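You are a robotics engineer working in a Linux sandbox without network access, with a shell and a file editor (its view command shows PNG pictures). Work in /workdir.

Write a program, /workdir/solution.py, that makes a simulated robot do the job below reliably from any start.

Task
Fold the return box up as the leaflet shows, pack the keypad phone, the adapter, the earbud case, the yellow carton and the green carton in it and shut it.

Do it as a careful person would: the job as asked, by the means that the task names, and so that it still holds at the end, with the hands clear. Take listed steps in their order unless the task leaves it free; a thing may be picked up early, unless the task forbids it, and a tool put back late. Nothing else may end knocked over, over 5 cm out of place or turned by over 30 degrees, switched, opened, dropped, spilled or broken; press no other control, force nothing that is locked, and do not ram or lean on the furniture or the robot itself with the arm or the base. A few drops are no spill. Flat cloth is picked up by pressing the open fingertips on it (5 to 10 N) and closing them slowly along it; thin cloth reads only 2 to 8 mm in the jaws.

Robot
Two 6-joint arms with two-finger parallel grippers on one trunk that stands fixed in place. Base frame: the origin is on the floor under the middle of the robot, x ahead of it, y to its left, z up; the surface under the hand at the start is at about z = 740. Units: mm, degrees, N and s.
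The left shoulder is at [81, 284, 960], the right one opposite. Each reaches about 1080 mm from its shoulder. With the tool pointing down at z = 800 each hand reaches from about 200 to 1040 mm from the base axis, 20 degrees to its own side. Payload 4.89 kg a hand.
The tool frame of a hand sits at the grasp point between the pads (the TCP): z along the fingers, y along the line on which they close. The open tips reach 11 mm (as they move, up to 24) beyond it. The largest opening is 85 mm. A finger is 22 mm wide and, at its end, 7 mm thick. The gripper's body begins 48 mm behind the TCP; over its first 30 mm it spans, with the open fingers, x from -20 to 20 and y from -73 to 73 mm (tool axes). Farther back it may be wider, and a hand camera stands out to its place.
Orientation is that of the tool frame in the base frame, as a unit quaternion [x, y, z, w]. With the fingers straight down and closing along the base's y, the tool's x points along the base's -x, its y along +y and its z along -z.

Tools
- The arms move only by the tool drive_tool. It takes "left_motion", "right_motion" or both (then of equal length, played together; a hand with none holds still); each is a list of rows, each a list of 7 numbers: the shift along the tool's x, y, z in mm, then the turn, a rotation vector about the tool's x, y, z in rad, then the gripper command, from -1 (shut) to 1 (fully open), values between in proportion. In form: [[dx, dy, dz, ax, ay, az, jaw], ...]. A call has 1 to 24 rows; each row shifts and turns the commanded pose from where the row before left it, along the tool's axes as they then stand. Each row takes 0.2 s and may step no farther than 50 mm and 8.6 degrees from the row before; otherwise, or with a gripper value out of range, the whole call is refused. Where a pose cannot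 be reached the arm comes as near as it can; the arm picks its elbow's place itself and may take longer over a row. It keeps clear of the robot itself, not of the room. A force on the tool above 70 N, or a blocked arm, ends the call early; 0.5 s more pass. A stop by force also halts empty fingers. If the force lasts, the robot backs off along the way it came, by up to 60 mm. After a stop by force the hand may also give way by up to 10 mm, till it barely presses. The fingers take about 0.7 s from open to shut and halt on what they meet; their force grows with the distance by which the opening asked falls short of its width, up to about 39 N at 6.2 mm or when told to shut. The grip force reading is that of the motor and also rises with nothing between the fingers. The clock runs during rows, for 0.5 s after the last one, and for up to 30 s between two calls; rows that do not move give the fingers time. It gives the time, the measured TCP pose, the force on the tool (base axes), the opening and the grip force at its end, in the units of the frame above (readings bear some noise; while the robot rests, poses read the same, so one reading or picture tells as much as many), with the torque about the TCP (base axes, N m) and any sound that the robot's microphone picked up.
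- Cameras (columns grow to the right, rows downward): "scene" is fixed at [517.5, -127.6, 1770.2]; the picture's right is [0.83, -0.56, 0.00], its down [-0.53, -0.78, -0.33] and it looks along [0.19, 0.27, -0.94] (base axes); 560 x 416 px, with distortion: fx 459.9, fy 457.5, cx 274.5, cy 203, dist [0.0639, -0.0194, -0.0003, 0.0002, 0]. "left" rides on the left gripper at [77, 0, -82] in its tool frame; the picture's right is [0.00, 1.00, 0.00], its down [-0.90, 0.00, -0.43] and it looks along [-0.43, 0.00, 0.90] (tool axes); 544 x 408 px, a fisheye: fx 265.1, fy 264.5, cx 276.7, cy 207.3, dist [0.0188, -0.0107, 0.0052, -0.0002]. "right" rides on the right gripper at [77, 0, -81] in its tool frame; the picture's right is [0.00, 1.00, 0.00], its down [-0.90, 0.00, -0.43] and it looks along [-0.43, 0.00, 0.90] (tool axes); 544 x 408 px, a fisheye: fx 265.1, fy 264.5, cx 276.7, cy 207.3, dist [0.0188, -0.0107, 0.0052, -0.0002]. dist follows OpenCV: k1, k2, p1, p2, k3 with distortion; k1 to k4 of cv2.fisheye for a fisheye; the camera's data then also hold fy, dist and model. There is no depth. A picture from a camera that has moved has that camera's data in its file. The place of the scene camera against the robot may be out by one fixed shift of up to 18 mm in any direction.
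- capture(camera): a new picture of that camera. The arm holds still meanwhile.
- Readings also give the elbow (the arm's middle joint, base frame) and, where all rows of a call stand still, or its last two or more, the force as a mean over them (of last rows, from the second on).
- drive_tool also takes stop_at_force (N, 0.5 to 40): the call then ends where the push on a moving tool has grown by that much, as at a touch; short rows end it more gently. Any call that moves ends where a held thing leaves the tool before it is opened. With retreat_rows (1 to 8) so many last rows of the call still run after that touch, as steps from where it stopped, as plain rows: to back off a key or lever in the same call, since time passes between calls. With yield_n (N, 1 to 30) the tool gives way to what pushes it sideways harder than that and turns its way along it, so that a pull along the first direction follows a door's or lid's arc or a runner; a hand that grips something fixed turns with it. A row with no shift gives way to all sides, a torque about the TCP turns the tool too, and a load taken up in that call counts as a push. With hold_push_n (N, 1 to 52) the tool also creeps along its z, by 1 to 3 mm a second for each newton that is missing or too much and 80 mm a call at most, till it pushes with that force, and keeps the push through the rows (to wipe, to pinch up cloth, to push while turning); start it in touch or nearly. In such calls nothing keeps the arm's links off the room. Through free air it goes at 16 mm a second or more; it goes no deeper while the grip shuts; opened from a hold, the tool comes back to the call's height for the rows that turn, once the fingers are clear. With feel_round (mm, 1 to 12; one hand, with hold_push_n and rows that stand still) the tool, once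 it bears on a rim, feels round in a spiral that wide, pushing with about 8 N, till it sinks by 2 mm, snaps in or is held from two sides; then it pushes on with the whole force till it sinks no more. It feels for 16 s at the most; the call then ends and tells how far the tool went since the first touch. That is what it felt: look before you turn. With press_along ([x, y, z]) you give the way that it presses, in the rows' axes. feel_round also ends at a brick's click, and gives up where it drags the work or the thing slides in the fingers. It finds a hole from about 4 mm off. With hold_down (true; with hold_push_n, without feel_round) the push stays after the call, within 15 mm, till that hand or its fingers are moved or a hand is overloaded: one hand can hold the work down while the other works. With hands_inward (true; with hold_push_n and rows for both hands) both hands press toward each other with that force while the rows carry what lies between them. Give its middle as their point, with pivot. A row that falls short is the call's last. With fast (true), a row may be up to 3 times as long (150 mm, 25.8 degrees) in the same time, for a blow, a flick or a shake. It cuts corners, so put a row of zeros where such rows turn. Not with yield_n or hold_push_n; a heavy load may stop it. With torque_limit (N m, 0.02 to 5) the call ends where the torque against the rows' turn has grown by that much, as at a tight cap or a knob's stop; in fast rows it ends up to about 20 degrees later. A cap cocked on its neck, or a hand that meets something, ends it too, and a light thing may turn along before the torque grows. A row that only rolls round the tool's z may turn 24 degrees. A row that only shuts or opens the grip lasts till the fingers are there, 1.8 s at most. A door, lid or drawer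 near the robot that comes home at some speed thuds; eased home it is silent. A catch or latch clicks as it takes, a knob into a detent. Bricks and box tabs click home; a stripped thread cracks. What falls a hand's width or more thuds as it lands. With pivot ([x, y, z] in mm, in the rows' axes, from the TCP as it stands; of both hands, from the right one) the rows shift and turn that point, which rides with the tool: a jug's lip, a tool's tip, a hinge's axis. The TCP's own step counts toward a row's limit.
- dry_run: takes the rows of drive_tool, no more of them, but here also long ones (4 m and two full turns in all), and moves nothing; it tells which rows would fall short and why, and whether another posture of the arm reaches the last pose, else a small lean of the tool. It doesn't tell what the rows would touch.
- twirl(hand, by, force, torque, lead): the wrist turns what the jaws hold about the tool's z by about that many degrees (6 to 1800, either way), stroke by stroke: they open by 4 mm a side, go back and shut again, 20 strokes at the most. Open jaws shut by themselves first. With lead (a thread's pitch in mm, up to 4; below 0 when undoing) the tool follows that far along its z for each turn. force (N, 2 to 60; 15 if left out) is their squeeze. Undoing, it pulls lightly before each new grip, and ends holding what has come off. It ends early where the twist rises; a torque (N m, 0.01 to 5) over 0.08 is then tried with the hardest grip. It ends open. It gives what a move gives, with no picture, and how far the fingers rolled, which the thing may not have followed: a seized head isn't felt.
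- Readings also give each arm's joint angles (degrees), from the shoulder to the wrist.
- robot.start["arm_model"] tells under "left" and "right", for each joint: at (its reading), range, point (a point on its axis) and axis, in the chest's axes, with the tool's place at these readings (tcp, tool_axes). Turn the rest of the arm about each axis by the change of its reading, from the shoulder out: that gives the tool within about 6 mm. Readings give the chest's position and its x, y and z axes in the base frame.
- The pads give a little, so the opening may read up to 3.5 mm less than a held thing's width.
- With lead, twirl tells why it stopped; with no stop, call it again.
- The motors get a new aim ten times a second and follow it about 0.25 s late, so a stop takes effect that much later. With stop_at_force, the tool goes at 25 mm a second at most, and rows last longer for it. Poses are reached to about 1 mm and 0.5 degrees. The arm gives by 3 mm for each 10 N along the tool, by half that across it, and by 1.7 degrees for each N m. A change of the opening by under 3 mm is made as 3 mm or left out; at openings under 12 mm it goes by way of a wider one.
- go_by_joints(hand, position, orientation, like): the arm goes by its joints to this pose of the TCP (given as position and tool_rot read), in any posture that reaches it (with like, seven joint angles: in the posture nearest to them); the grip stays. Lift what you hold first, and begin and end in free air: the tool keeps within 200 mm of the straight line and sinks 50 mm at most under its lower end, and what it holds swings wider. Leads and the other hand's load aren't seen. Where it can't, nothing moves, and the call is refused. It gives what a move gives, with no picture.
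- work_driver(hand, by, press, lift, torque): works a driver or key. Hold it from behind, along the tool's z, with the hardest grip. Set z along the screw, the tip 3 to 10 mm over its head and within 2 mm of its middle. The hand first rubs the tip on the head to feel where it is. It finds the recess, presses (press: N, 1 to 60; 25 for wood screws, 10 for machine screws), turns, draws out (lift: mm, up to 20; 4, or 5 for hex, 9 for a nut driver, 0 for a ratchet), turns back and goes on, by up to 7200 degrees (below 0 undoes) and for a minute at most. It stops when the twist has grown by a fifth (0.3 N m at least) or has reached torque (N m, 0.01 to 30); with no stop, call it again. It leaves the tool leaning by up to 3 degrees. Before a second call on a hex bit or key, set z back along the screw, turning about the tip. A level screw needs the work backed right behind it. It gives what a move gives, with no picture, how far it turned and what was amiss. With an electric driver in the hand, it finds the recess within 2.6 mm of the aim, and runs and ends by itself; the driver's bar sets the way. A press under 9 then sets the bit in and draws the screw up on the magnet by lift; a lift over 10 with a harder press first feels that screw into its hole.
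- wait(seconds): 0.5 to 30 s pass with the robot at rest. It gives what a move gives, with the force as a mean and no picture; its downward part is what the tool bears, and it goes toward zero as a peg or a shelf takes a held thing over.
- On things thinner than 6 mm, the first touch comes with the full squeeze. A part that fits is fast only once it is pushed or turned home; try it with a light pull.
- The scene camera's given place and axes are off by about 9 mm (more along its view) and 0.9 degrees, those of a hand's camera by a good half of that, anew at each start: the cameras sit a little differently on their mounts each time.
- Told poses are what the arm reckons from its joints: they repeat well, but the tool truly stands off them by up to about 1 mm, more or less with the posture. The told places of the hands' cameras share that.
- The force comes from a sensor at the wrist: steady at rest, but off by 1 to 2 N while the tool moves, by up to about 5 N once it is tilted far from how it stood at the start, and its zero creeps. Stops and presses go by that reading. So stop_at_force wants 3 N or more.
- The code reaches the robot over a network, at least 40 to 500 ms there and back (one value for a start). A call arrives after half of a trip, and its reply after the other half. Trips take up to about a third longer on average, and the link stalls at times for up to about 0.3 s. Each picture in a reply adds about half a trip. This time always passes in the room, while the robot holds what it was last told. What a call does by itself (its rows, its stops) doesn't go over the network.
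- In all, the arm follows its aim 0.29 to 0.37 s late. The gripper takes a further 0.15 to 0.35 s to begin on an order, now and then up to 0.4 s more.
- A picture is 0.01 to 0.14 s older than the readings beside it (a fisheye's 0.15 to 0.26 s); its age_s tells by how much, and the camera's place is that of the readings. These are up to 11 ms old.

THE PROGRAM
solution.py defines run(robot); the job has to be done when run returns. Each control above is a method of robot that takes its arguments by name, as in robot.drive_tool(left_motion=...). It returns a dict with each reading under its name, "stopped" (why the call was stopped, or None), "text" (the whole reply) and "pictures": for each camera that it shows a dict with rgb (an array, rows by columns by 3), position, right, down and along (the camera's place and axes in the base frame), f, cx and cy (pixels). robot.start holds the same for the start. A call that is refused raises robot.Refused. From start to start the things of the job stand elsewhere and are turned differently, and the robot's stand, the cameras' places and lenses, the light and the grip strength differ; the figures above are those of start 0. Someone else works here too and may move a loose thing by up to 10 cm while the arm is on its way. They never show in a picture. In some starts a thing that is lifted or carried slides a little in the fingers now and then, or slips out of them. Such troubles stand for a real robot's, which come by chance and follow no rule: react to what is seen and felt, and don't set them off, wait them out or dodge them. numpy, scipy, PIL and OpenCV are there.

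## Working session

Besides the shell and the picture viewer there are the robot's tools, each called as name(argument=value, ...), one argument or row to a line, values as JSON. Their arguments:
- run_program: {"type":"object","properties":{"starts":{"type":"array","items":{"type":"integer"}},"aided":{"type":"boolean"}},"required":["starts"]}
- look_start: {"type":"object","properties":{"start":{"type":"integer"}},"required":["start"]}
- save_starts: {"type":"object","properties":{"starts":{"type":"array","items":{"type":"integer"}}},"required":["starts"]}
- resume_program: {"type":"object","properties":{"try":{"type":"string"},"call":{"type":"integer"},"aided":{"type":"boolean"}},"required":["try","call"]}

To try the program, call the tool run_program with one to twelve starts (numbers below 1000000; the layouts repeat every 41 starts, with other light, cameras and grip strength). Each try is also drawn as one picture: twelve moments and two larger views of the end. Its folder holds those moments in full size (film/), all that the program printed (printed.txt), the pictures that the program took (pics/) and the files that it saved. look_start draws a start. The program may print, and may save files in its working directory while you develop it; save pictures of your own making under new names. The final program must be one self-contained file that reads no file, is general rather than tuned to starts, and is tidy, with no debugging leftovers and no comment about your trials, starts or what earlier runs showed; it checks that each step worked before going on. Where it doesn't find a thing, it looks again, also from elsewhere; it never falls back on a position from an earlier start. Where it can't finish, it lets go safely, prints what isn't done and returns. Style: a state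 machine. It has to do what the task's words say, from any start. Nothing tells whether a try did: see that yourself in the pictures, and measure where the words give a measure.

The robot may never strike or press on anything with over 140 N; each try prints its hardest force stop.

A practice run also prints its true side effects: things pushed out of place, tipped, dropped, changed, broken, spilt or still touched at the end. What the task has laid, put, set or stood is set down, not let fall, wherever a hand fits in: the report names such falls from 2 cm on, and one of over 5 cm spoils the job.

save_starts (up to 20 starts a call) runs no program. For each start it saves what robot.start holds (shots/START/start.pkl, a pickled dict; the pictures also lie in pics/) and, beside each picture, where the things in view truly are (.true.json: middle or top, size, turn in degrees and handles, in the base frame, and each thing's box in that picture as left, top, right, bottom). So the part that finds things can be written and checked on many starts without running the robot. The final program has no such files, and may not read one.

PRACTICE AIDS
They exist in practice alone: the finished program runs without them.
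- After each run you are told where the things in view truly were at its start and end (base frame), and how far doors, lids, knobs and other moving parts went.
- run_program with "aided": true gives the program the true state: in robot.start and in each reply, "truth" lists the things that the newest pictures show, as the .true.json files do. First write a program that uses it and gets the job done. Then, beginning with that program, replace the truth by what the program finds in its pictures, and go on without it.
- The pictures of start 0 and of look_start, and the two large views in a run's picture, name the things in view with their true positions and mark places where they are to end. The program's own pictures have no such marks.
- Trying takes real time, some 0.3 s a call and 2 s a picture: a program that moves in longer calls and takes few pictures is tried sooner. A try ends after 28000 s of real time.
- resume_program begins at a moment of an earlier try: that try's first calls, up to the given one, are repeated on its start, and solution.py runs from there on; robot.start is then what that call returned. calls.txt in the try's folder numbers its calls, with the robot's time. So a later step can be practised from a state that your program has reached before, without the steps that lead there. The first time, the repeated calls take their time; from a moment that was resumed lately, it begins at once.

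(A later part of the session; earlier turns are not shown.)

run_program(
  starts=[348,226,229,230,231,232,233,234,235,238,239,240],
)

```text
start 348: the program ran to its end; ended at 687 s after 400 calls; force stops 0; side effects: none; picture: runs/080_start348/film.png
truly, at the start (base frame, mm): return box middle [781.0, 5.0, 741.0], turned -101.0 degrees; keypad phone middle [895.0, -391.0, 748.0], turned 143.0 degrees; return box inside top [783.0, 5.0, 743.0], turned -101.0 degrees; adapter middle [836.0, 337.0, 749.0], turned 28.0 degrees; earbud case middle [683.0, 224.0, 749.0], turned -31.0 degrees; yellow carton middle [797.0, -224.0, 749.0], turned -100.0 degrees; green carton middle [805.0, 241.0, 748.0], turned 74.0 degrees; return box left front ear middle [728.0, 161.0, 741.0], turned to 0.0 degrees (shut 90.0, open 0.0); return box left side middle [810.0, 145.0, 741.0], turned to 0.0 degrees (shut 90.0, open 0.0); return box right front ear middle [672.0, -117.0, 741.0], turned to 0.0 degrees (shut 90.0, open 0.0); return box inner wall middle [655.0, 31.0, 741.0], turned to -0.0 degrees (shut 90.0, open 0.0); return box right side middle [753.0, -134.0, 741.0], turned to 0.0 degrees (shut 90.0, open 0.0); return box wall top middle [678.0, 26.0, 741.0], turned to -0.0 degrees (shut 90.0, open 0.0); return box left back ear middle [888.0, 128.0, 741.0], turned to 0.0 degrees (shut 90.0, open 0.0); return box front wall middle [702.0, 22.0, 741.0], turned to -0.0 degrees (shut 90.0, open 0.0); return box right back ear middle [832.0, -150.0, 741.0], turned to 0.0 degrees (shut 90.0, open 0.0)
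truly, at the end (base frame, mm): return box middle [732.0, 0.0, 741.0], turned -90.0 degrees; keypad phone middle [759.0, -51.0, 751.0], turned 179.0 degrees; return box inside top [734.0, 0.0, 743.0], turned -90.0 degrees; adapter middle [711.0, -4.0, 752.0], turned 0.0 degrees; earbud case middle [710.0, -72.0, 752.0], turned -90.0 degrees; yellow carton middle [761.0, 52.0, 752.0], turned -180.0 degrees; green carton middle [712.0, 65.0, 751.0], turned 0.0 degrees; return box left side middle [732.0, 121.0, 762.0], turned to 90.6 degrees (shut 90.0, open 0.0); return box right side middle [732.0, -121.0, 762.0], turned to 91.1 degrees (shut 90.0, open 0.0); return box left lid wing middle [737.0, 115.0, 768.0], turned to 98.4 degrees (shut 90.0, open 0.0); return box right lid wing middle [736.0, -115.0, 768.0], turned to 98.3 degrees (shut 90.0, open 0.0); return box left back ear middle [790.0, 98.0, 762.0], turned to 89.3 degrees (shut 90.0, open 0.0); return box right back ear middle [789.0, -98.0, 761.0], turned to 89.4 degrees (shut 90.0, open 0.0); return box wall top middle [674.0, 0.0, 783.0], turned to 83.0 degrees (shut 90.0, open 0.0)
truly, parts that move: return box left front ear turns from 90 (shut) to 0 (open) degrees: 0 at the start, -77.6 to 156.8 on the way, 89.5 at the end; return box left side turns from 90 (shut) to 0 (open) degrees: 0 at the start, 0 to 160.4 on the way, 90.6 at the end; return box right front ear turns from 90 (shut) to 0 (open) degrees: 0 at the start, -77.4 to 158.2 on the way, 89.5 at the end; return box inner wall turns from 90 (shut) to 0 (open) degrees: -0 at the start, -0 to 108.9 on the way, 95.9 at the end; return box right side turns from 90 (shut) to 0 (open) degrees: 0 at the start, 0 to 160.4 on the way, 91.1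 at the end; return box wall top turns from 90 (shut) to 0 (open) degrees: -0 at the start, -0.2 to 99.2 on the way, 83 at the end; return box left back ear turns from 90 (shut) to 0 (open) degrees: 0 at the start, -77.6 to 157.8 on the way, 89.3 at the end; return box front wall turns from 90 (shut) to 0 (open) degrees: -0 at the start, -0.1 to 93.4 on the way, 89.3 at the end
The box is folded, packed and shut.

start 226: the program ran to its end; ended at 839 s after 393 calls; force stops 0; side effects: none; picture: runs/080_start226/film.png
truly, at the start (base frame, mm): return box middle [745.0, 44.0, 741.0], turned -89.0 degrees; keypad phone middle [623.0, -291.0, 748.0], turned 102.0 degrees; return box inside top [747.0, 44.0, 743.0], turned -89.0 degrees; adapter middle [846.0, 409.0, 749.0], turned 136.0 degrees; earbud case middle [931.0, 258.0, 749.0], turned -31.0 degrees; yellow carton middle [855.0, -261.0, 749.0], turned -113.0 degrees; green carton middle [836.0, 336.0, 748.0], turned 110.0 degrees; return box right front ear middle [666.0, -99.0, 741.0], turned to 0.0 degrees (shut 90.0, open 0.0); return box right side middle [748.0, -98.0, 741.0], turned to 0.0 degrees (shut 90.0, open 0.0); return box left front ear middle [659.0, 185.0, 741.0], turned to 0.0 degrees (shut 90.0, open 0.0); return box right back ear middle [829.0, -96.0, 741.0], turned to 0.0 degrees (shut 90.0, open 0.0); return box left side middle [742.0, 187.0, 741.0], turned to 0.0 degrees (shut 90.0, open 0.0); return box front wall middle [664.0, 43.0, 741.0], turned to -0.0 degrees (shut 90.0, open 0.0); return box wall top middle [640.0, 42.0, 741.0], turned to -0.0 degrees (shut 90.0, open 0.0); return box inner wall middle [617.0, 42.0, 741.0], turned to -0.0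 degrees (shut 90.0, open 0.0); return box right lid wing middle [908.0, -84.0, 741.0], turned to 0.0 degrees (shut 90.0, open 0.0)
truly, at the end (base frame, mm): return box middle [657.0, -2.0, 741.0], turned -90.0 degrees; keypad phone middle [685.0, -52.0, 751.0], turned -180.0 degrees; return box inside top [659.0, -2.0, 743.0], turned -90.0 degrees; adapter middle [634.0, -6.0, 752.0], turned 180.0 degrees; earbud case middle [636.0, -75.0, 752.0], turned -89.0 degrees; yellow carton middle [686.0, 54.0, 752.0], turned -180.0 degrees; green carton middle [636.0, 64.0, 751.0], turned 180.0 degrees; return box right side middle [658.0, -124.0, 762.0], turned to 90.2 degrees (shut 90.0, open 0.0); return box right lid wing middle [662.0, -117.0, 768.0], turned to 99.4 degrees (shut 90.0, open 0.0); return box left side middle [657.0, 119.0, 762.0], turned to 90.2 degrees (shut 90.0, open 0.0); return box left lid wing middle [661.0, 112.0, 768.0], turned to 99.5 degrees (shut 90.0, open 0.0); return box right back ear middle [715.0, -100.0, 762.0], turned to 89.3 degrees (shut 90.0, open 0.0); return box left back ear middle [714.0, 96.0, 762.0], turned to 89.3 degrees (shut 90.0, open 0.0); return box wall top middle [600.0, -3.0, 783.0], turned to 82.9 degrees (shut 90.0, open 0.0); return box lid flap middle [608.0, -3.0, 767.0], turned to 86.6 degrees (shut 90.0, open 0.0); return box front wall middle [596.0, -3.0, 762.0], turned to 89.3 degrees (shut 90.0, open 0.0)
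truly, parts that move: return box right front ear turns from 90 (shut) to 0 (open) degrees: 0 at the start, -78.5 to 156.9 on the way, 89.5 at the end; return box right side turns from 90 (shut) to 0 (open) degrees: 0 at the start, 0 to 160.7 on the way, 90.2 at the end; return box left front ear turns from 90 (shut) to 0 (open) degrees: 0 at the start, -77.8 to 157.4 on the way, 89.5 at the end; return box right back ear turns from 90 (shut) to 0 (open) degrees: 0 at the start, -78.4 to 156.8 on the way, 89.3 at the end; return box left side turns from 90 (shut) to 0 (open) degrees: 0 at the start, 0 to 160.5 on the way, 90.2 at the end; return box front wall turns from 90 (shut) to 0 (open) degrees: -0 at the start, -0 to 92.9 on the way, 89.3 at the end; return box wall top turns from 90 (shut) to 0 (open) degrees: -0 at the start, -0 to 98.5 on the way, 82.9 at the end; return box inner wall turns from 90 (shut) to 0 (open) degrees: -0 at the start, -0 to 108.9 on the way, 96.1 at the end
The box is folded, packed and shut.

start 229: the program ran to its end; ended at 861 s after 414 calls; force stops 0; side effects: none; picture: runs/080_start229/film.png
truly, at the start (base frame, mm): return box middle [735.0, -86.0, 741.0], turned -92.0 degrees; keypad phone middle [679.0, -348.0, 748.0], turned -15.0 degrees; return box inside top [736.0, -86.0, 743.0], turned -92.0 degrees; adapter middle [861.0, 275.0, 749.0], turned 108.0 degrees; earbud case middle [818.0, 170.0, 749.0], turned 11.0 degrees; yellow carton middle [923.0, -312.0, 749.0], turned 141.0 degrees; green carton middle [740.0, 172.0, 748.0], turned 116.0 degrees; return box right front ear middle [646.0, -224.0, 741.0], turned to 0.0 degrees (shut 90.0, open 0.0); return box right side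 middle [728.0, -228.0, 741.0], turned to 0.0 degrees (shut 90.0, open 0.0); return box left front ear middle [658.0, 59.0, 741.0], turned to 0.0 degrees (shut 90.0, open 0.0); return box inner wall middle [606.0, -81.0, 741.0], turned to -0.0 degrees (shut 90.0, open 0.0); return box wall top middle [630.0, -82.0, 741.0], turned to -0.0 degrees (shut 90.0, open 0.0); return box front wall middle [653.0, -83.0, 741.0], turned to -0.0 degrees (shut 90.0, open 0.0); return box left side middle [741.0, 56.0, 741.0], turned to 0.0 degrees (shut 90.0, open 0.0); return box right back ear middle [809.0, -231.0, 741.0], turned to 0.0 degrees (shut 90.0, open 0.0); return box left back ear middle [821.0, 52.0, 741.0], turned to 0.0 degrees (shut 90.0, open 0.0)
truly, at the end (base frame, mm): return box middle [704.0, -2.0, 741.0], turned -91.0 degrees; keypad phone middle [730.0, -52.0, 751.0], turned -1.0 degrees; return box inside top [706.0, -2.0, 743.0], turned -91.0 degrees; adapter middle [679.0, -7.0, 752.0], turned 179.0 degrees; earbud case middle [679.0, -74.0, 752.0], turned 90.0 degrees; yellow carton middle [734.0, 51.0, 752.0], turned 179.0 degrees; green carton middle [684.0, 64.0, 751.0], turned 179.0 degrees; return box right side middle [703.0, -123.0, 762.0], turned to 90.9 degrees (shut 90.0, open 0.0); return box right lid wing middle [707.0, -116.0, 768.0], turned to 98.9 degrees (shut 90.0, open 0.0); return box left side middle [706.0, 120.0, 762.0], turned to 90.8 degrees (shut 90.0, open 0.0); return box left lid wing middle [711.0, 113.0, 768.0], turned to 98.9 degrees (shut 90.0, open 0.0); return box right back ear middle [760.0, -100.0, 761.0], turned to 89.4 degrees (shut 90.0, open 0.0); return box left back ear middle [763.0, 95.0, 762.0], turned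 to 89.3 degrees (shut 90.0, open 0.0); return box wall top middle [647.0, -1.0, 783.0], turned to 82.7 degrees (shut 90.0, open 0.0); return box lid flap middle [655.0, -1.0, 767.0], turned to 86.6 degrees (shut 90.0, open 0.0); return box front wall middle [644.0, -1.0, 762.0], turned to 89.3 degrees (shut 90.0, open 0.0)
truly, parts that move: return box right front ear turns from 90 (shut) to 0 (open) degrees: 0 at the start, -77.5 to 158.4 on the way, 89.5 at the end; return box right side turns from 90 (shut) to 0 (open) degrees: 0 at the start, 0 to 160.4 on the way, 90.9 at the end; return box left front ear turns from 90 (shut) to 0 (open) degrees: 0 at the start, -77.8 to 156 on the way, 89.5 at the end; return box inner wall turns from 90 (shut) to 0 (open) degrees: -0 at the start, -0 to 108.3 on the way, 96.3 at the end; return box wall top turns from 90 (shut) to 0 (open) degrees: -0 at the start, -0.3 to 98.9 on the way, 82.7 at the end; return box front wall turns from 90 (shut) to 0 (open) degrees: -0 at the start, -0 to 93 on the way, 89.3 at the end; return box left side turns from 90 (shut) to 0 (open) degrees: 0 at the start, 0 to 160.5 on the way, 90.8 at the end; return box right back ear turns from 90 (shut) to 0 (open) degrees: 0 at the start, -77.5 to 159 on the way, 89.4 at the end
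The box is folded, packed and shut.

start 230: the program ran to its end; ended at 911 s after 464 calls; force stops 0; side effects: none; picture: runs/080_start230/film.png
truly, at the start (base frame, mm): return box middle [699.0, -106.0, 741.0], turned -89.0 degrees; keypad phone middle [655.0, -340.0, 748.0], turned 11.0 degrees; return box inside top [701.0, -106.0, 743.0], turned -89.0 degrees; adapter middle [683.0, 204.0, 749.0], turned -124.0 degrees; earbud case middle [803.0, 105.0, 749.0], turned -95.0 degrees; yellow carton middle [751.0, -357.0, 749.0], turned -42.0 degrees; green carton middle [583.0, 124.0, 748.0], turned 105.0 degrees; return box left front ear middle [614.0, 35.0, 741.0], turned to 0.0 degrees (shut 90.0, open 0.0); return box left side middle [697.0, 37.0, 741.0], turned to 0.0 degrees (shut 90.0, open 0.0); return box right front ear middle [618.0, -249.0, 741.0], turned to 0.0 degrees (shut 90.0, open 0.0); return box right side middle [701.0, -248.0, 741.0], turned to 0.0 degrees (shut 90.0, open 0.0); return box left back ear middle [777.0, 38.0, 741.0], turned to 0.0 degrees (shut 90.0, open 0.0); return box inner wall middle [570.0, -108.0, 741.0], turned to -0.0 degrees (shut 90.0, open 0.0); return box wall top middle [594.0, -107.0, 741.0], turned to -0.0 degrees (shut 90.0, open 0.0); return box front wall middle [618.0, -107.0, 741.0], turned to -0.0 degrees (shut 90.0, open 0.0); return box right back ear middle [782.0, -246.0, 741.0], turned to 0.0 degrees (shut 90.0, open 0.0)
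truly, at the end (base frame, mm): return box middle [629.0, -1.0, 741.0], turned -90.0 degrees; keypad phone middle [655.0, -48.0, 751.0], turned 0.0 degrees; return box inside top [630.0, -1.0, 743.0], turned -90.0 degrees; adapter middle [605.0, -4.0, 752.0], turned 180.0 degrees; earbud case middle [606.0, -72.0, 752.0], turned -88.0 degrees; yellow carton middle [658.0, 52.0, 752.0], turned 0.0 degrees; green carton middle [610.0, 66.0, 751.0], turned 180.0 degrees; return box right side middle [628.0, -122.0, 762.0], turned to 90.5 degrees (shut 90.0, open 0.0); return box left side middle [629.0, 121.0, 762.0], turned to 90.7 degrees (shut 90.0, open 0.0); return box right lid wing middle [633.0, -115.0, 768.0], turned to 99.1 degrees (shut 90.0, open 0.0); return box left lid wing middle [634.0, 114.0, 768.0], turned to 99.0 degrees (shut 90.0, open 0.0); return box right back ear middle [686.0, -99.0, 762.0], turned to 89.3 degrees (shut 90.0, open 0.0); return box left back ear middle [686.0, 97.0, 762.0], turned to 89.3 degrees (shut 90.0, open 0.0); return box wall top middle [571.0, 0.0, 783.0], turned to 82.1 degrees (shut 90.0, open 0.0); return box lid middle [636.0, -1.0, 783.0], turned to 92.7 degrees (shut 90.0, open 0.0); return box lid flap middle [579.0, 0.0, 767.0], turned to 86.6 degrees (shut 90.0, open 0.0)
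truly, parts that move: return box left front ear turns from 90 (shut) to 0 (open) degrees: 0 at the start, -78 to 156.8 on the way, 89.5 at the end; return box left side turns from 90 (shut) to 0 (open) degrees: 0 at the start, 0 to 160.6 on the way, 90.7 at the end; return box right front ear turns from 90 (shut) to 0 (open) degrees: 0 at the start, -77.5 to 157.8 on the way, 89.5 at the end; return box right side turns from 90 (shut) to 0 (open) degrees: 0 at the start, 0 to 160.4 on the way, 90.5 at the end; return box left back ear turns from 90 (shut) to 0 (open) degrees: 0 at the start, -78 to 156.3 on the way, 89.3 at the end; return box inner wall turns from 90 (shut) to 0 (open) degrees: -0 at the start, -0 to 109 on the way, 96.8 at the end; return box wall top turns from 90 (shut) to 0 (open) degrees: -0 at the start, -0.1 to 98.9 on the way, 82.1 at the end; return box front wall turns from 90 (shut) to 0 (open) degrees: -0 at the start, -0 to 93.4 on the way, 89.3 at the end
The box is folded, packed and shut.

start 231: the program ran to its end; ended at 735 s after 428 calls; force stops 0; side effects: none; picture: runs/080_start231/film.png
truly, at the start (base frame, mm): return box middle [670.0, -79.0, 741.0], turned -100.0 degrees; keypad phone middle [761.0, -450.0, 748.0], turned 73.0 degrees; return box inside top [672.0, -79.0, 743.0], turned -100.0 degrees; adapter middle [764.0, 141.0, 749.0], turned 142.0 degrees; earbud case middle [726.0, 282.0, 749.0], turned 93.0 degrees; yellow carton middle [747.0, -310.0, 749.0], turned -114.0 degrees; green carton middle [672.0, 162.0, 748.0], turned 14.0 degrees; return box left front ear middle [613.0, 75.0, 741.0], turned to 0.0 degrees (shut 90.0, open 0.0); return box left side middle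 [694.0, 61.0, 741.0], turned to 0.0 degrees (shut 90.0, open 0.0); return box left back ear middle [774.0, 47.0, 741.0], turned to 0.0 degrees (shut 90.0, open 0.0); return box right back ear middle [725.0, -232.0, 741.0], turned to 0.0 degrees (shut 90.0, open 0.0); return box right side middle [645.0, -219.0, 741.0], turned to 0.0 degrees (shut 90.0, open 0.0); return box right lid wing middle [805.0, -236.0, 741.0], turned to 0.0 degrees (shut 90.0, open 0.0); return box left lid wing middle [850.0, 24.0, 741.0], turned to 0.0 degrees (shut 90.0, open 0.0); return box right front ear middle [564.0, -204.0, 741.0], turned to 0.0 degrees (shut 90.0, open 0.0); return box front wall middle [590.0, -65.0, 741.0], turned to -0.0 degrees (shut 90.0, open 0.0)
truly, at the end (base frame, mm): return box middle [628.0, 2.0, 741.0], turned -89.0 degrees; keypad phone middle [656.0, -48.0, 751.0], turned 1.0 degrees; return box inside top [630.0, 2.0, 743.0], turned -89.0 degrees; adapter middle [605.0, -2.0, 752.0], turned -180.0 degrees; earbud case middle [605.0, -70.0, 752.0], turned 90.0 degrees; yellow carton middle [656.0, 56.0, 752.0], turned -179.0 degrees; green carton middle [606.0, 69.0, 751.0], turned 1.0 degrees; return box left side middle [627.0, 123.0, 762.0], turned to 90.4 degrees (shut 90.0, open 0.0); return box left lid wing middle [631.0, 117.0, 768.0], turned to 98.3 degrees (shut 90.0, open 0.0); return box right side middle [630.0, -119.0, 762.0], turned to 90.4 degrees (shut 90.0, open 0.0); return box right lid wing middle [634.0, -113.0, 768.0], turned to 98.2 degrees (shut 90.0, open 0.0); return box left back ear middle [685.0, 101.0, 762.0], turned to 89.3 degrees (shut 90.0, open 0.0); return box right back ear middle [687.0, -95.0, 762.0],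 turned to 89.3 degrees (shut 90.0, open 0.0); return box wall top middle [571.0, 1.0, 783.0], turned to 82.0 degrees (shut 90.0, open 0.0); return box lid middle [635.0, 2.0, 783.0], turned to 92.7 degrees (shut 90.0, open 0.0); return box lid flap middle [579.0, 1.0, 767.0], turned to 86.6 degrees (shut 90.0, open 0.0)
truly, parts that move: return box left front ear turns from 90 (shut) to 0 (open) degrees: 0 at the start, -78.2 to 158 on the way, 89.5 at the end; return box left side turns from 90 (shut) to 0 (open) degrees: 0 at the start, 0 to 160.6 on the way, 90.4 at the end; return box left back ear turns from 90 (shut) to 0 (open) degrees: 0 at the start, -78.2 to 156.5 on the way, 89.3 at the end; return box right back ear turns from 90 (shut) to 0 (open) degrees: 0 at the start, -77.1 to 159 on the way, 89.3 at the end; return box right side turns from 90 (shut) to 0 (open) degrees: 0 at the start, 0 to 160.3 on the way, 90.4 at the end; return box right lid wing turns from 90 (shut) to 0 (open) degrees: 0 at the start, 0 to 172 on the way, 98.2 at the end; return box left lid wing turns from 90 (shut) to 0 (open) degrees: 0 at the start, 0 to 172 on the way, 98.3 at the end; return box right front ear turns from 90 (shut) to 0 (open) degrees: 0 at the start, -77.2 to 156.4 on the way, 89.5 at the end
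The box is folded, packed and shut.

start 232: the program ran to its end; ended at 802 s after 434 calls; force stops 0; side effects: none; picture: runs/080_start232/film.png
truly, at the start (base frame, mm): return box middle [715.0, 14.0, 741.0], turned -102.0 degrees; keypad phone middle [783.0, -318.0, 748.0], turned -174.0 degrees; return box inside top [717.0, 13.0, 743.0], turned -102.0 degrees; adapter middle [763.0, 258.0, 749.0], turned -26.0 degrees; earbud case middle [848.0, 231.0, 749.0], turned 57.0 degrees; yellow carton middle [613.0, -241.0, 749.0], turned -76.0 degrees; green carton middle [658.0, 243.0, 748.0], turned -123.0 degrees; return box left front ear middle [663.0, 170.0, 741.0], turned to 0.0 degrees (shut 90.0, open 0.0); return box left side middle [744.0, 153.0, 741.0], turned to 0.0 degrees (shut 90.0, open 0.0); return box right front ear middle [605.0, -108.0, 741.0], turned to 0.0 degrees (shut 90.0, open 0.0); return box right side middle [686.0, -125.0, 741.0], turned to 0.0 degrees (shut 90.0, open 0.0); return box inner wall middle [589.0, 40.0, 741.0], turned to -0.0 degrees (shut 90.0, open 0.0); return box wall top middle [612.0, 36.0, 741.0], turned to -0.0 degrees (shut 90.0, open 0.0); return box front wall middle [635.0, 31.0, 741.0], turned to -0.0 degrees (shut 90.0, open 0.0); return box right back ear middle [765.0, -142.0, 741.0], turned to 0.0 degrees (shut 90.0, open 0.0); return box left back ear middle [823.0, 136.0, 741.0], turned to 0.0 degrees (shut 90.0, open 0.0)
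truly, at the end (base frame, mm): return box middle [653.0, -2.0, 741.0], turned -89.0 degrees; keypad phone middle [680.0, -51.0, 751.0], turned -179.0 degrees; return box inside top [654.0, -2.0, 743.0], turned -89.0 degrees; adapter middle [633.0, -6.0, 752.0], turned 1.0 degrees; earbud case middle [631.0, -74.0, 752.0], turned 91.0 degrees; yellow carton middle [679.0, 51.0, 752.0], turned 1.0 degrees; green carton middle [632.0, 64.0, 751.0], turned -179.0 degrees; return box right side middle [655.0, -123.0, 762.0], turned to 90.0 degrees (shut 90.0, open 0.0); return box left side middle [650.0, 120.0, 762.0], turned to 90.0 degrees (shut 90.0, open 0.0); return box right lid wing middle [660.0, -116.0, 768.0], turned to 98.5 degrees (shut 90.0, open 0.0); return box left lid wing middle [655.0, 113.0, 768.0], turned to 98.5 degrees (shut 90.0, open 0.0); return box left back ear middle [708.0, 98.0, 762.0], turned to 89.3 degrees (shut 90.0, open 0.0); return box right back ear middle [712.0, -99.0, 762.0], turned to 89.3 degrees (shut 90.0, open 0.0); return box wall top middle [595.0, -3.0, 783.0], turned to 82.3 degrees (shut 90.0, open 0.0); return box lid flap middle [603.0, -2.0, 767.0], turned to 86.6 degrees (shut 90.0, open 0.0); return box front wall middle [592.0, -3.0, 762.0], turned to 89.3 degrees (shut 90.0, open 0.0)
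truly, parts that move: return box left front ear turns from 90 (shut) to 0 (open) degrees: 0 at the start, -78.1 to 154.9 on the way, 89.5 at the end; return box left side turns from 90 (shut) to 0 (open) degrees: 0 at the start, 0 to 160.5 on the way, 90 at the end; return box right front ear turns from 90 (shut) to 0 (open) degrees: 0 at the start, -76.8 to 159.1 on the way, 89.5 at the end; return box right side turns from 90 (shut) to 0 (open) degrees: 0 at the start, 0 to 160.2 on the way, 90 at the end; return box inner wall turns from 90 (shut) to 0 (open) degrees: -0 at the start, -0 to 108.9 on the way, 96.6 at the end; return box wall top turns from 90 (shut) to 0 (open) degrees: -0 at the start, -0.3 to 98.2 on the way, 82.3 at the end; return box front wall turns from 90 (shut) to 0 (open) degrees: -0 at the start, -0 to 93.1 on the way, 89.3 at the end; return box right back ear turns from 90 (shut) to 0 (open) degrees: 0 at the start, -76.8 to 158.8 on the way, 89.3 at the end
Trouble in packing the things: a finger met something on its way down to the keypad phone
Trouble in packing the things: the keypad phone isn't where it was
The box is folded, packed and shut.

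start 233: the program ran to its end; ended at 825 s after 430 calls; force stops 0; side effects: none; picture: runs/080_start233/film.png
truly, at the start (base frame, mm): return box middle [778.0, -39.0, 741.0], turned -69.0 degrees; keypad phone middle [702.0, -238.0, 748.0], turned 84.0 degrees; return box inside top [779.0, -38.0, 743.0], turned -69.0 degrees; adapter middle [680.0, 351.0, 749.0], turned 10.0 degrees; earbud case middle [799.0, 277.0, 749.0], turned 180.0 degrees; yellow carton middle [949.0, -215.0, 749.0], turned 66.0 degrees; green carton middle [670.0, 199.0, 748.0], turned 42.0 degrees; return box inner wall middle [658.0, -84.0, 741.0], turned to -0.0 degrees (shut 90.0, open 0.0); return box wall top middle [679.0, -76.0, 741.0], turned to -0.0 degrees (shut 90.0, open 0.0); return box front wall middle [702.0, -68.0, 741.0], turned to -0.0 degrees (shut 90.0, open 0.0); return box right front ear middle [750.0, -201.0, 741.0], turned to -0.0 degrees (shut 90.0, open 0.0); return box left side middle [727.0, 94.0, 741.0], turned to 0.0 degrees (shut 90.0, open 0.0); return box left back ear middle [803.0, 122.0, 741.0], turned to 0.0 degrees (shut 90.0, open 0.0); return box left front ear middle [650.0, 64.0, 741.0], turned to 0.0 degrees (shut 90.0, open 0.0); return box left lid wing middle [880.0, 141.0, 741.0], turned to 0.0 degrees (shut 90.0, open 0.0); return box right side middle [828.0, -172.0, 741.0], turned to 0.0 degrees (shut 90.0, open 0.0)
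truly, at the end (base frame, mm): return box middle [704.0, 0.0, 741.0], turned -89.0 degrees; keypad phone middle [733.0, -48.0, 751.0], turned 1.0 degrees; return box inside top [706.0, 0.0, 743.0], turned -89.0 degrees; adapter middle [683.0, -4.0, 752.0], turned 1.0 degrees; earbud case middle [683.0, -73.0, 752.0], turned 91.0 degrees; yellow carton middle [733.0, 56.0, 752.0], turned 1.0 degrees; green carton middle [683.0, 65.0, 751.0], turned 1.0 degrees; return box left side middle [703.0, 122.0, 762.0], turned to 90.6 degrees (shut 90.0, open 0.0); return box right side middle [706.0, -121.0, 762.0], turned to 90.8 degrees (shut 90.0, open 0.0); return box left lid wing middle [707.0, 115.0, 768.0], turned to 98.9 degrees (shut 90.0, open 0.0); return box right lid wing middle [710.0, -114.0, 768.0], turned to 98.9 degrees (shut 90.0, open 0.0); return box left back ear middle [760.0, 99.0, 762.0], turned to 89.3 degrees (shut 90.0, open 0.0); return box right back ear middle [763.0, -97.0, 762.0], turned to 89.3 degrees (shut 90.0, open 0.0); return box wall top middle [647.0, 0.0, 783.0], turned to 82.3 degrees (shut 90.0, open 0.0); return box front wall middle [643.0, 0.0, 762.0], turned to 89.3 degrees (shut 90.0, open 0.0); return box lid flap middle [655.0, 0.0, 767.0], turned to 86.6 degrees (shut 90.0, open 0.0)
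truly, parts that move: return box inner wall turns from 90 (shut) to 0 (open) degrees: -0 at the start, -0 to 108.9 on the way, 96.6 at the end; return box wall top turns from 90 (shut) to 0 (open) degrees: -0 at the start, -0.3 to 99 on the way, 82.3 at the end; return box front wall turns from 90 (shut) to 0 (open) degrees: -0 at the start, -0 to 92.6 on the way, 89.3 at the end; return box right front ear turns from 90 (shut) to 0 (open) degrees: -0 at the start, -77.7 to 156 on the way, 89.5 at the end; return box left side turns from 90 (shut) to 0 (open) degrees: 0 at the start, 0 to 160.5 on the way, 90.6 at the end; return box left back ear turns from 90 (shut) to 0 (open) degrees: 0 at the start, -77.9 to 153.9 on the way, 89.3 at the end; return box left front ear turns from 90 (shut) to 0 (open) degrees: 0 at the start, -77.9 to 155.7 on the way, 89.5 at the end; return box left lid wing turns from 90 (shut) to 0 (open) degrees: 0 at the start, 0 to 172 on the way, 98.9 at the end
The box is folded, packed and shut.

start 234: the program ran to its end; ended at 758 s after 403 calls; force stops 0; side effects: none; picture: runs/080_start234/film.png
truly, at the start (base frame, mm): return box middle [745.0, -2.0, 741.0], turned -76.0 degrees; keypad phone middle [701.0, -256.0, 748.0], turned -75.0 degrees; return box inside top [747.0, -1.0, 743.0], turned -76.0 degrees; adapter middle [810.0, 357.0, 749.0], turned -115.0 degrees; earbud case middle [684.0, 352.0, 749.0], turned 144.0 degrees; yellow carton middle [826.0, -258.0, 749.0], turned 150.0 degrees; green carton middle [764.0, 253.0, 748.0], turned -171.0 degrees; return box inner wall middle [620.0, -32.0, 741.0], turned to -0.0 degrees (shut 90.0, open 0.0); return box right front ear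 middle [698.0, -159.0, 741.0], turned to 0.0 degrees (shut 90.0, open 0.0); return box wall top middle [643.0, -27.0, 741.0], turned to -0.0 degrees (shut 90.0, open 0.0); return box front wall middle [666.0, -21.0, 741.0], turned to -0.0 degrees (shut 90.0, open 0.0); return box right side middle [779.0, -140.0, 741.0], turned to 0.0 degrees (shut 90.0, open 0.0); return box left front ear middle [631.0, 117.0, 741.0], turned to 0.0 degrees (shut 90.0, open 0.0); return box left side middle [711.0, 137.0, 741.0], turned to 0.0 degrees (shut 90.0, open 0.0); return box left back ear middle [790.0, 155.0, 741.0], turned to 0.0 degrees (shut 90.0, open 0.0); return box right back ear middle [857.0, -120.0, 741.0], turned to 0.0 degrees (shut 90.0, open 0.0)
truly, at the end (base frame, mm): return box middle [703.0, 1.0, 741.0], turned -90.0 degrees; keypad phone middle [728.0, -48.0, 751.0], turned 0.0 degrees; return box inside top [704.0, 1.0, 743.0], turned -90.0 degrees; adapter middle [683.0, -2.0, 752.0], turned 180.0 degrees; earbud case middle [679.0, -69.0, 752.0], turned 90.0 degrees; yellow carton middle [731.0, 52.0, 752.0], turned 179.0 degrees; green carton middle [685.0, 67.0, 751.0], turned 180.0 degrees; return box left side middle [703.0, 122.0, 762.0], turned to 90.3 degrees (shut 90.0, open 0.0); return box right side middle [702.0, -120.0, 762.0], turned to 91.3 degrees (shut 90.0, open 0.0); return box left lid wing middle [708.0, 116.0, 768.0], turned to 98.9 degrees (shut 90.0, open 0.0); return box right lid wing middle [707.0, -114.0, 768.0], turned to 98.9 degrees (shut 90.0, open 0.0); return box left back ear middle [760.0, 99.0, 762.0], turned to 89.3 degrees (shut 90.0, open 0.0); return box right back ear middle [760.0, -97.0, 761.0], turned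 to 89.4 degrees (shut 90.0, open 0.0); return box wall top middle [645.0, 1.0, 783.0], turned to 82.5 degrees (shut 90.0, open 0.0); return box front wall middle [642.0, 1.0, 762.0], turned to 89.3 degrees (shut 90.0, open 0.0); return box lid flap middle [653.0, 1.0, 766.0], turned to 86.2 degrees (shut 90.0, open 0.0)
truly, parts that move: return box inner wall turns from 90 (shut) to 0 (open) degrees: -0 at the start, -0 to 109.3 on the way, 96.4 at the end; return box right front ear turns from 90 (shut) to 0 (open) degrees: 0 at the start, -77.6 to 156 on the way, 89.5 at the end; return box wall top turns from 90 (shut) to 0 (open) degrees: -0 at the start, -0.1 to 99.3 on the way, 82.5 at the end; return box front wall turns from 90 (shut) to 0 (open) degrees: -0 at the start, -0 to 93.4 on the way, 89.3 at the end; return box right side turns from 90 (shut) to 0 (open) degrees: 0 at the start, 0 to 160.4 on the way, 91.3 at the end; return box left front ear turns from 90 (shut) to 0 (open) degrees: 0 at the start, -76.9 to 158.1 on the way, 89.5 at the end; return box left side turns from 90 (shut) to 0 (open) degrees: 0 at the start, 0 to 160.2 on the way, 90.3 at the end; return box left back ear turns from 90 (shut) to 0 (open) degrees: 0 at the start, -76.9 to 157.2 on the way, 89.3 at the end
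Trouble in packing the things: the earbud case isn't squarely in the fingers
Trouble in packing the things: the earbud case isn't where it was
The box is folded, packed and shut.

start 235: the program ran to its end; ended at 782 s after 442 calls; force stops 0; side effects: none; picture: runs/080_start235/film.png
truly, at the start (base frame, mm): return box middle [620.0, -65.0, 741.0], turned -104.0 degrees; keypad phone middle [695.0, -329.0, 748.0], turned -70.0 degrees; return box inside top [621.0, -65.0, 743.0], turned -104.0 degrees; adapter middle [687.0, 151.0, 749.0], turned -57.0 degrees; earbud case middle [677.0, 225.0, 749.0], turned -26.0 degrees; yellow carton middle [631.0, -439.0, 749.0], turned 86.0 degrees; green carton middle [799.0, 112.0, 748.0], turned -153.0 degrees; return box right front ear middle [506.0, -183.0, 741.0], turned to 0.0 degrees (shut 90.0, open 0.0); return box right side middle [586.0, -203.0, 741.0], turned to 0.0 degrees (shut 90.0, open 0.0); return box left front ear middle [572.0, 93.0, 741.0], turned to 0.0 degrees (shut 90.0, open 0.0); return box right back ear middle [665.0, -221.0, 741.0], turned to 0.0 degrees (shut 90.0, open 0.0); return box front wall middle [540.0, -45.0, 741.0], turned to -0.0 degrees (shut 90.0, open 0.0); return box left side middle [653.0, 74.0, 741.0], turned to 0.0 degrees (shut 90.0, open 0.0); return box wall top middle [517.0, -40.0, 741.0], turned to -0.0 degrees (shut 90.0, open 0.0); return box inner wall middle [495.0, -34.0, 741.0], turned to -0.0 degrees (shut 90.0, open 0.0); return box right lid wing middle [744.0, -230.0, 741.0], turned to 0.0 degrees (shut 90.0, open 0.0)
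truly, at the end (base frame, mm): return box middle [627.0, 2.0, 741.0], turned -91.0 degrees; keypad phone middle [654.0, -47.0, 751.0], turned -1.0 degrees; return box inside top [629.0, 2.0, 743.0], turned -91.0 degrees; adapter middle [605.0, -2.0, 752.0], turned -1.0 degrees; earbud case middle [603.0, -68.0, 752.0], turned -91.0 degrees; yellow carton middle [657.0, 57.0, 752.0], turned -1.0 degrees; green carton middle [606.0, 68.0, 751.0], turned 179.0 degrees; return box left side middle [629.0, 123.0, 762.0], turned to 89.9 degrees (shut 90.0, open 0.0); return box right side middle [626.0, -120.0, 762.0], turned to 89.9 degrees (shut 90.0, open 0.0); return box left lid wing middle [633.0, 116.0, 768.0], turned to 98.8 degrees (shut 90.0, open 0.0); return box right lid wing middle [630.0, -113.0, 768.0], turned to 98.8 degrees (shut 90.0, open 0.0); return box left back ear middle [686.0, 99.0, 762.0], turned to 89.3 degrees (shut 90.0, open 0.0); return box right back ear middle [683.0, -97.0, 762.0], turned to 89.3 degrees (shut 90.0, open 0.0); return box wall top middle [570.0, 2.0, 783.0], turned to 81.4 degrees (shut 90.0, open 0.0); return box lid middle [634.0, 2.0, 783.0], turned to 92.8 degrees (shut 90.0, open 0.0); return box lid flap middle [578.0, 2.0, 767.0], turned to 86.5 degrees (shut 90.0, open 0.0)
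truly, parts that move: return box right front ear turns from 90 (shut) to 0 (open) degrees: 0 at the start, -77.5 to 156.4 on the way, 89.5 at the end; return box right side turns from 90 (shut) to 0 (open) degrees: 0 at the start, 0 to 160.4 on the way, 89.9 at the end; return box left front ear turns from 90 (shut) to 0 (open) degrees: 0 at the start, -77.2 to 158.6 on the way, 89.5 at the end; return box right back ear turns from 90 (shut) to 0 (open) degrees: 0 at the start, -77.5 to 157.7 on the way, 89.3 at the end; return box front wall turns from 90 (shut) to 0 (open) degrees: -0 at the start, -0 to 93.7 on the way, 89.3 at the end; return box left side turns from 90 (shut) to 0 (open) degrees: 0 at the start, 0 to 160.3 on the way, 89.9 at the end; return box wall top turns from 90 (shut) to 0 (open) degrees: -0 at the start, -0 to 97.4 on the way, 81.4 at the end; return box inner wall turns from 90 (shut) to 0 (open) degrees: -0 at the start, -0 to 108.6 on the way, 97.5 at the end
Trouble in clearing room for the blank: a finger met something on its way down to the green carton
The box is folded, packed and shut.

start 238: the program ran to its end; ended at 720 s after 428 calls; force stops 0; side effects: none; picture: runs/080_start238/film.png
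truly, at the start (base frame, mm): return box middle [685.0, -81.0, 741.0], turned -86.0 degrees; keypad phone middle [921.0, -329.0, 748.0], turned -31.0 degrees; return box inside top [687.0, -81.0, 743.0], turned -86.0 degrees; adapter middle [651.0, 170.0, 749.0], turned -18.0 degrees; earbud case middle [825.0, 241.0, 749.0], turned 134.0 degrees; yellow carton middle [736.0, -453.0, 749.0], turned -21.0 degrees; green carton middle [564.0, 123.0, 748.0], turned -155.0 degrees; return box left side middle [674.0, 61.0, 741.0], turned to 0.0 degrees (shut 90.0, open 0.0); return box left front ear middle [591.0, 54.0, 741.0], turned to 0.0 degrees (shut 90.0, open 0.0); return box left back ear middle [754.0, 66.0, 741.0], turned to 0.0 degrees (shut 90.0, open 0.0); return box right front ear middle [613.0, -229.0, 741.0], turned to 0.0 degrees (shut 90.0, open 0.0); return box right side middle [696.0, -223.0, 741.0], turned to 0.0 degrees (shut 90.0, open 0.0); return box left lid wing middle [834.0, 62.0, 741.0], turned to 0.0 degrees (shut 90.0, open 0.0); return box inner wall middle [557.0, -91.0, 741.0], turned to -0.0 degrees (shut 90.0, open 0.0); return box wall top middle [580.0, -89.0, 741.0], turned to -0.0 degrees (shut 90.0, open 0.0); return box front wall middle [604.0, -87.0, 741.0], turned to -0.0 degrees (shut 90.0, open 0.0)
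truly, at the end (base frame, mm): return box middle [628.0, 3.0, 741.0], turned -89.0 degrees; keypad phone middle [656.0, -46.0, 751.0], turned 1.0 degrees; return box inside top [629.0, 3.0, 743.0], turned -89.0 degrees; adapter middle [606.0, -1.0, 752.0], turned 1.0 degrees; earbud case middle [605.0, -69.0, 752.0], turned 92.0 degrees; yellow carton middle [655.0, 56.0, 752.0], turned 2.0 degrees; green carton middle [605.0, 70.0, 751.0], turned -178.0 degrees; return box left side middle [625.0, 124.0, 762.0], turned to 90.3 degrees (shut 90.0, open 0.0); return box left lid wing middle [630.0, 118.0, 768.0], turned to 98.9 degrees (shut 90.0, open 0.0); return box right side middle [631.0, -118.0, 762.0], turned to 90.3 degrees (shut 90.0, open 0.0); return box right lid wing middle [635.0, -112.0, 768.0], turned to 99.0 degrees (shut 90.0, open 0.0); return box left back ear middle [683.0, 102.0, 762.0], turned to 89.3 degrees (shut 90.0, open 0.0); return box right back ear middle [688.0, -94.0, 762.0], turned to 89.3 degrees (shut 90.0, open 0.0); return box wall top middle [570.0, 2.0, 783.0], turned to 81.9 degrees (shut 90.0, open 0.0); return box lid middle [635.0, 3.0, 783.0], turned to 92.7 degrees (shut 90.0, open 0.0); return box lid flap middle [578.0, 2.0, 767.0], turned to 86.5 degrees (shut 90.0, open 0.0)
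truly, parts that move: return box left side turns from 90 (shut) to 0 (open) degrees: 0 at the start, 0 to 160.4 on the way, 90.3 at the end; return box left front ear turns from 90 (shut) to 0 (open) degrees: 0 at the start, -77.4 to 158.1 on the way, 89.5 at the end; return box left back ear turns from 90 (shut) to 0 (open) degrees: 0 at the start, -77.3 to 156.9 on the way, 89.3 at the end; return box right front ear turns from 90 (shut) to 0 (open) degrees: 0 at the start, -77 to 158.3 on the way, 89.5 at the end; return box right side turns from 90 (shut) to 0 (open) degrees: 0 at the start, 0 to 160.2 on the way, 90.3 at the end; return box left lid wing turns from 90 (shut) to 0 (open) degrees: 0 at the start, 0 to 172 on the way, 98.9 at the end; return box inner wall turns from 90 (shut) to 0 (open) degrees: -0 at the start, -0 to 108.9 on the way, 97 at the end; return box wall top turns from 90 (shut) to 0 (open) degrees: -0 at the start, -0 to 98.8 on the way, 81.9 at the end
Trouble in clearing room for the blank: the green carton slipped out of the fingers
The box is folded, packed and shut.

start 239: the program ran to its end; ended at 692 s after 394 calls; force stops 0; side effects: none; picture: runs/080_start239/film.png
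truly, at the start (base frame, mm): return box middle [667.0, 36.0, 741.0], turned -86.0 degrees; keypad phone middle [707.0, -299.0, 748.0], turned 10.0 degrees; return box inside top [669.0, 37.0, 743.0], turned -86.0 degrees; adapter middle [627.0, 268.0, 749.0], turned 88.0 degrees; earbud case middle [672.0, 398.0, 749.0], turned -33.0 degrees; yellow carton middle [739.0, -195.0, 749.0], turned -111.0 degrees; green carton middle [576.0, 391.0, 748.0], turned 38.0 degrees; return box right front ear middle [595.0, -111.0, 741.0], turned to 0.0 degrees (shut 90.0, open 0.0); return box left front ear middle [574.0, 172.0, 741.0], turned to 0.0 degrees (shut 90.0, open 0.0); return box left side middle [656.0, 178.0, 741.0], turned to 0.0 degrees (shut 90.0, open 0.0); return box right side middle [678.0, -105.0, 741.0], turned to 0.0 degrees (shut 90.0, open 0.0); return box inner wall middle [539.0, 27.0, 741.0], turned to -0.0 degrees (shut 90.0, open 0.0); return box left back ear middle [737.0, 184.0, 741.0], turned to 0.0 degrees (shut 90.0, open 0.0); return box wall top middle [562.0, 28.0, 741.0], turned to -0.0 degrees (shut 90.0, open 0.0); return box front wall middle [586.0, 30.0, 741.0], turned to -0.0 degrees (shut 90.0, open 0.0); return box right back ear middle [758.0, -99.0, 741.0], turned to 0.0 degrees (shut 90.0, open 0.0)
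truly, at the end (base frame, mm): return box middle [629.0, 0.0, 741.0], turned -90.0 degrees; keypad phone middle [655.0, -49.0, 751.0], turned -1.0 degrees; return box inside top [631.0, 0.0, 743.0], turned -90.0 degrees; adapter middle [605.0, -3.0, 752.0], turned -1.0 degrees; earbud case middle [605.0, -71.0, 752.0], turned -89.0 degrees; yellow carton middle [657.0, 52.0, 752.0], turned 179.0 degrees; green carton middle [609.0, 66.0, 751.0], turned 0.0 degrees; return box left side middle [630.0, 121.0, 762.0], turned to 90.4 degrees (shut 90.0, open 0.0); return box right side middle [628.0, -121.0, 762.0], turned to 90.5 degrees (shut 90.0, open 0.0); return box left lid wing middle [634.0, 115.0, 768.0], turned to 98.6 degrees (shut 90.0, open 0.0); return box right lid wing middle [632.0, -115.0, 768.0], turned to 98.7 degrees (shut 90.0, open 0.0); return box right back ear middle [686.0, -99.0, 762.0], turned to 89.3 degrees (shut 90.0, open 0.0); return box left back ear middle [687.0, 97.0, 762.0], turned to 89.3 degrees (shut 90.0, open 0.0); return box wall top middle [571.0, 0.0, 783.0], turned to 83.8 degrees (shut 90.0, open 0.0); return box lid middle [636.0, 0.0, 783.0], turned to 92.7 degrees (shut 90.0, open 0.0); return box lid flap middle [580.0, 0.0, 767.0], turned to 86.6 degrees (shut 90.0, open 0.0)
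truly, parts that move: return box right front ear turns from 90 (shut) to 0 (open) degrees: 0 at the start, -77.1 to 157.3 on the way, 89.5 at the end; return box left front ear turns from 90 (shut) to 0 (open) degrees: 0 at the start, -77.4 to 156.8 on the way, 89.5 at the end; return box left side turns from 90 (shut) to 0 (open) degrees: 0 at the start, 0 to 160.4 on the way, 90.4 at the end; return box right side turns from 90 (shut) to 0 (open) degrees: 0 at the start, 0 to 160.3 on the way, 90.5 at the end; return box inner wall turns from 90 (shut) to 0 (open) degrees: -0 at the start, -0 to 109.5 on the way, 95.1 at the end; return box left back ear turns from 90 (shut) to 0 (open) degrees: 0 at the start, -77.4 to 157.9 on the way, 89.3 at the end; return box wall top turns from 90 (shut) to 0 (open) degrees: -0 at the start, -0.1 to 98.8 on the way, 83.8 at the end; return box front wall turns from 90 (shut) to 0 (open) degrees: -0 at the start, -0 to 93.3 on the way, 89.3 at the end
The box is folded, packed and shut.

start 240: the program ran to its end; ended at 797 s after 436 calls; force stops 0; side effects: none; picture: runs/080_start240/film.png
truly, at the start (base frame, mm): return box middle [663.0, 103.0, 741.0], turned -76.0 degrees; keypad phone middle [635.0, -146.0, 748.0], turned 155.0 degrees; return box inside top [665.0, 104.0, 743.0], turned -76.0 degrees; adapter middle [676.0, 460.0, 749.0], turned -62.0 degrees; earbud case middle [575.0, 442.0, 749.0], turned 100.0 degrees; yellow carton middle [761.0, -184.0, 749.0], turned -147.0 degrees; green carton middle [841.0, 393.0, 748.0], turned 130.0 degrees; return box left side middle [629.0, 241.0, 741.0], turned to 0.0 degrees (shut 90.0, open 0.0); return box right front ear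 middle [616.0, -54.0, 741.0], turned to 0.0 degrees (shut 90.0, open 0.0); return box left back ear middle [707.0, 260.0, 741.0], turned to 0.0 degrees (shut 90.0, open 0.0); return box left front ear middle [548.0, 221.0, 741.0], turned to 0.0 degrees (shut 90.0, open 0.0); return box inner wall middle [538.0, 72.0, 741.0], turned to -0.0 degrees (shut 90.0, open 0.0); return box wall top middle [561.0, 78.0, 741.0], turned to -0.0 degrees (shut 90.0, open 0.0); return box right side middle [697.0, -35.0, 741.0], turned to 0.0 degrees (shut 90.0, open 0.0); return box front wall middle [584.0, 84.0, 741.0], turned to -0.0 degrees (shut 90.0, open 0.0); return box left lid wing middle [786.0, 269.0, 741.0], turned to 0.0 degrees (shut 90.0, open 0.0)
truly, at the end (base frame, mm): return box middle [626.0, -1.0, 741.0], turned -91.0 degrees; keypad phone middle [653.0, -49.0, 751.0], turned 179.0 degrees; return box inside top [628.0, -1.0, 743.0], turned -91.0 degrees; adapter middle [605.0, -3.0, 752.0], turned -1.0 degrees; earbud case middle [602.0, -71.0, 752.0], turned 90.0 degrees; yellow carton middle [656.0, 56.0, 752.0], turned 179.0 degrees; green carton middle [608.0, 66.0, 751.0], turned 180.0 degrees; return box right side middle [625.0, -122.0, 762.0], turned to 89.9 degrees (shut 90.0, open 0.0); return box left side middle [628.0, 121.0, 762.0], turned to 90.0 degrees (shut 90.0, open 0.0); return box right lid wing middle [630.0, -115.0, 768.0], turned to 99.0 degrees (shut 90.0, open 0.0); return box left lid wing middle [632.0, 114.0, 768.0], turned to 99.0 degrees (shut 90.0, open 0.0); return box right back ear middle [683.0, -99.0, 762.0], turned to 89.3 degrees (shut 90.0, open 0.0); return box left back ear middle [685.0, 97.0, 762.0], turned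 to 89.3 degrees (shut 90.0, open 0.0); token rest middle [767.0, -662.0, 749.0], turned -90.0 degrees; return box wall top middle [569.0, 0.0, 783.0], turned to 82.6 degrees (shut 90.0, open 0.0); return box lid middle [634.0, -1.0, 783.0], turned to 92.6 degrees (shut 90.0, open 0.0)
truly, parts that move: return box left side turns from 90 (shut) to 0 (open) degrees: 0 at the start, 0 to 160.5 on the way, 90 at the end; return box right front ear turns from 90 (shut) to 0 (open) degrees: 0 at the start, -77.4 to 158.2 on the way, 89.5 at the end; return box left back ear turns from 90 (shut) to 0 (open) degrees: 0 at the start, -77.9 to 157.5 on the way, 89.3 at the end; return box left front ear turns from 90 (shut) to 0 (open) degrees: 0 at the start, -77.9 to 159.3 on the way, 89.5 at the end; return box inner wall turns from 90 (shut) to 0 (open) degrees: -0 at the start, -0 to 108.4 on the way, 96.3 at the end; return box wall top turns from 90 (shut) to 0 (open) degrees: -0 at the start, -0 to 97.7 on the way, 82.6 at the end; return box right side turns from 90 (shut) to 0 (open) degrees: 0 at the start, 0 to 160.3 on the way, 89.9 at the end; return box front wall turns from 90 (shut) to 0 (open) degrees: -0 at the start, -0 to 93.3 on the way, 89.3 at the end
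Trouble in packing the things: the earbud case isn't squarely in the fingers
Trouble in packing the things: the earbud case isn't where it was
Trouble in packing the things: the earbud case slipped out of the fingers
The box is folded, packed and shut.
```

```bash
cd /workdir && cat > ends.py <<'E'
import sys,glob,cv2,numpy as np
ims=[]
for d in sorted(glob.glob(f'runs/{sys.argv[1]}_*')):
    f=sorted(glob.glob(d+'/film/*'))
    im=cv2.imread(d+'/film.png')[400:600,960:1280]
    last=[x for x in f if 'scene' in x] or f
    im=cv2.resize(cv2.imread(last[-1]),(448,333)); cv2.putText(im,d.split('start')[1],(5,22),0,.8,(0,255,255),2); ims.append(im)
while len(ims)%3: ims.append(0*ims[0])
cv2.imwrite('v/a.png',np.vstack([np.hstack(ims[i:i+3]) for i in range(0,len(ims),3)]))
E
ls runs/080_start348/film; python ends.py 080
```

```text
00_0s.png
01_23s.png
02_63s.png
03_86s.png
04_123s.png
05_158s.png
06_225s.png
07_280s.png
08_389s.png
09_482s.png
10_628s.png
11_687s.png
```

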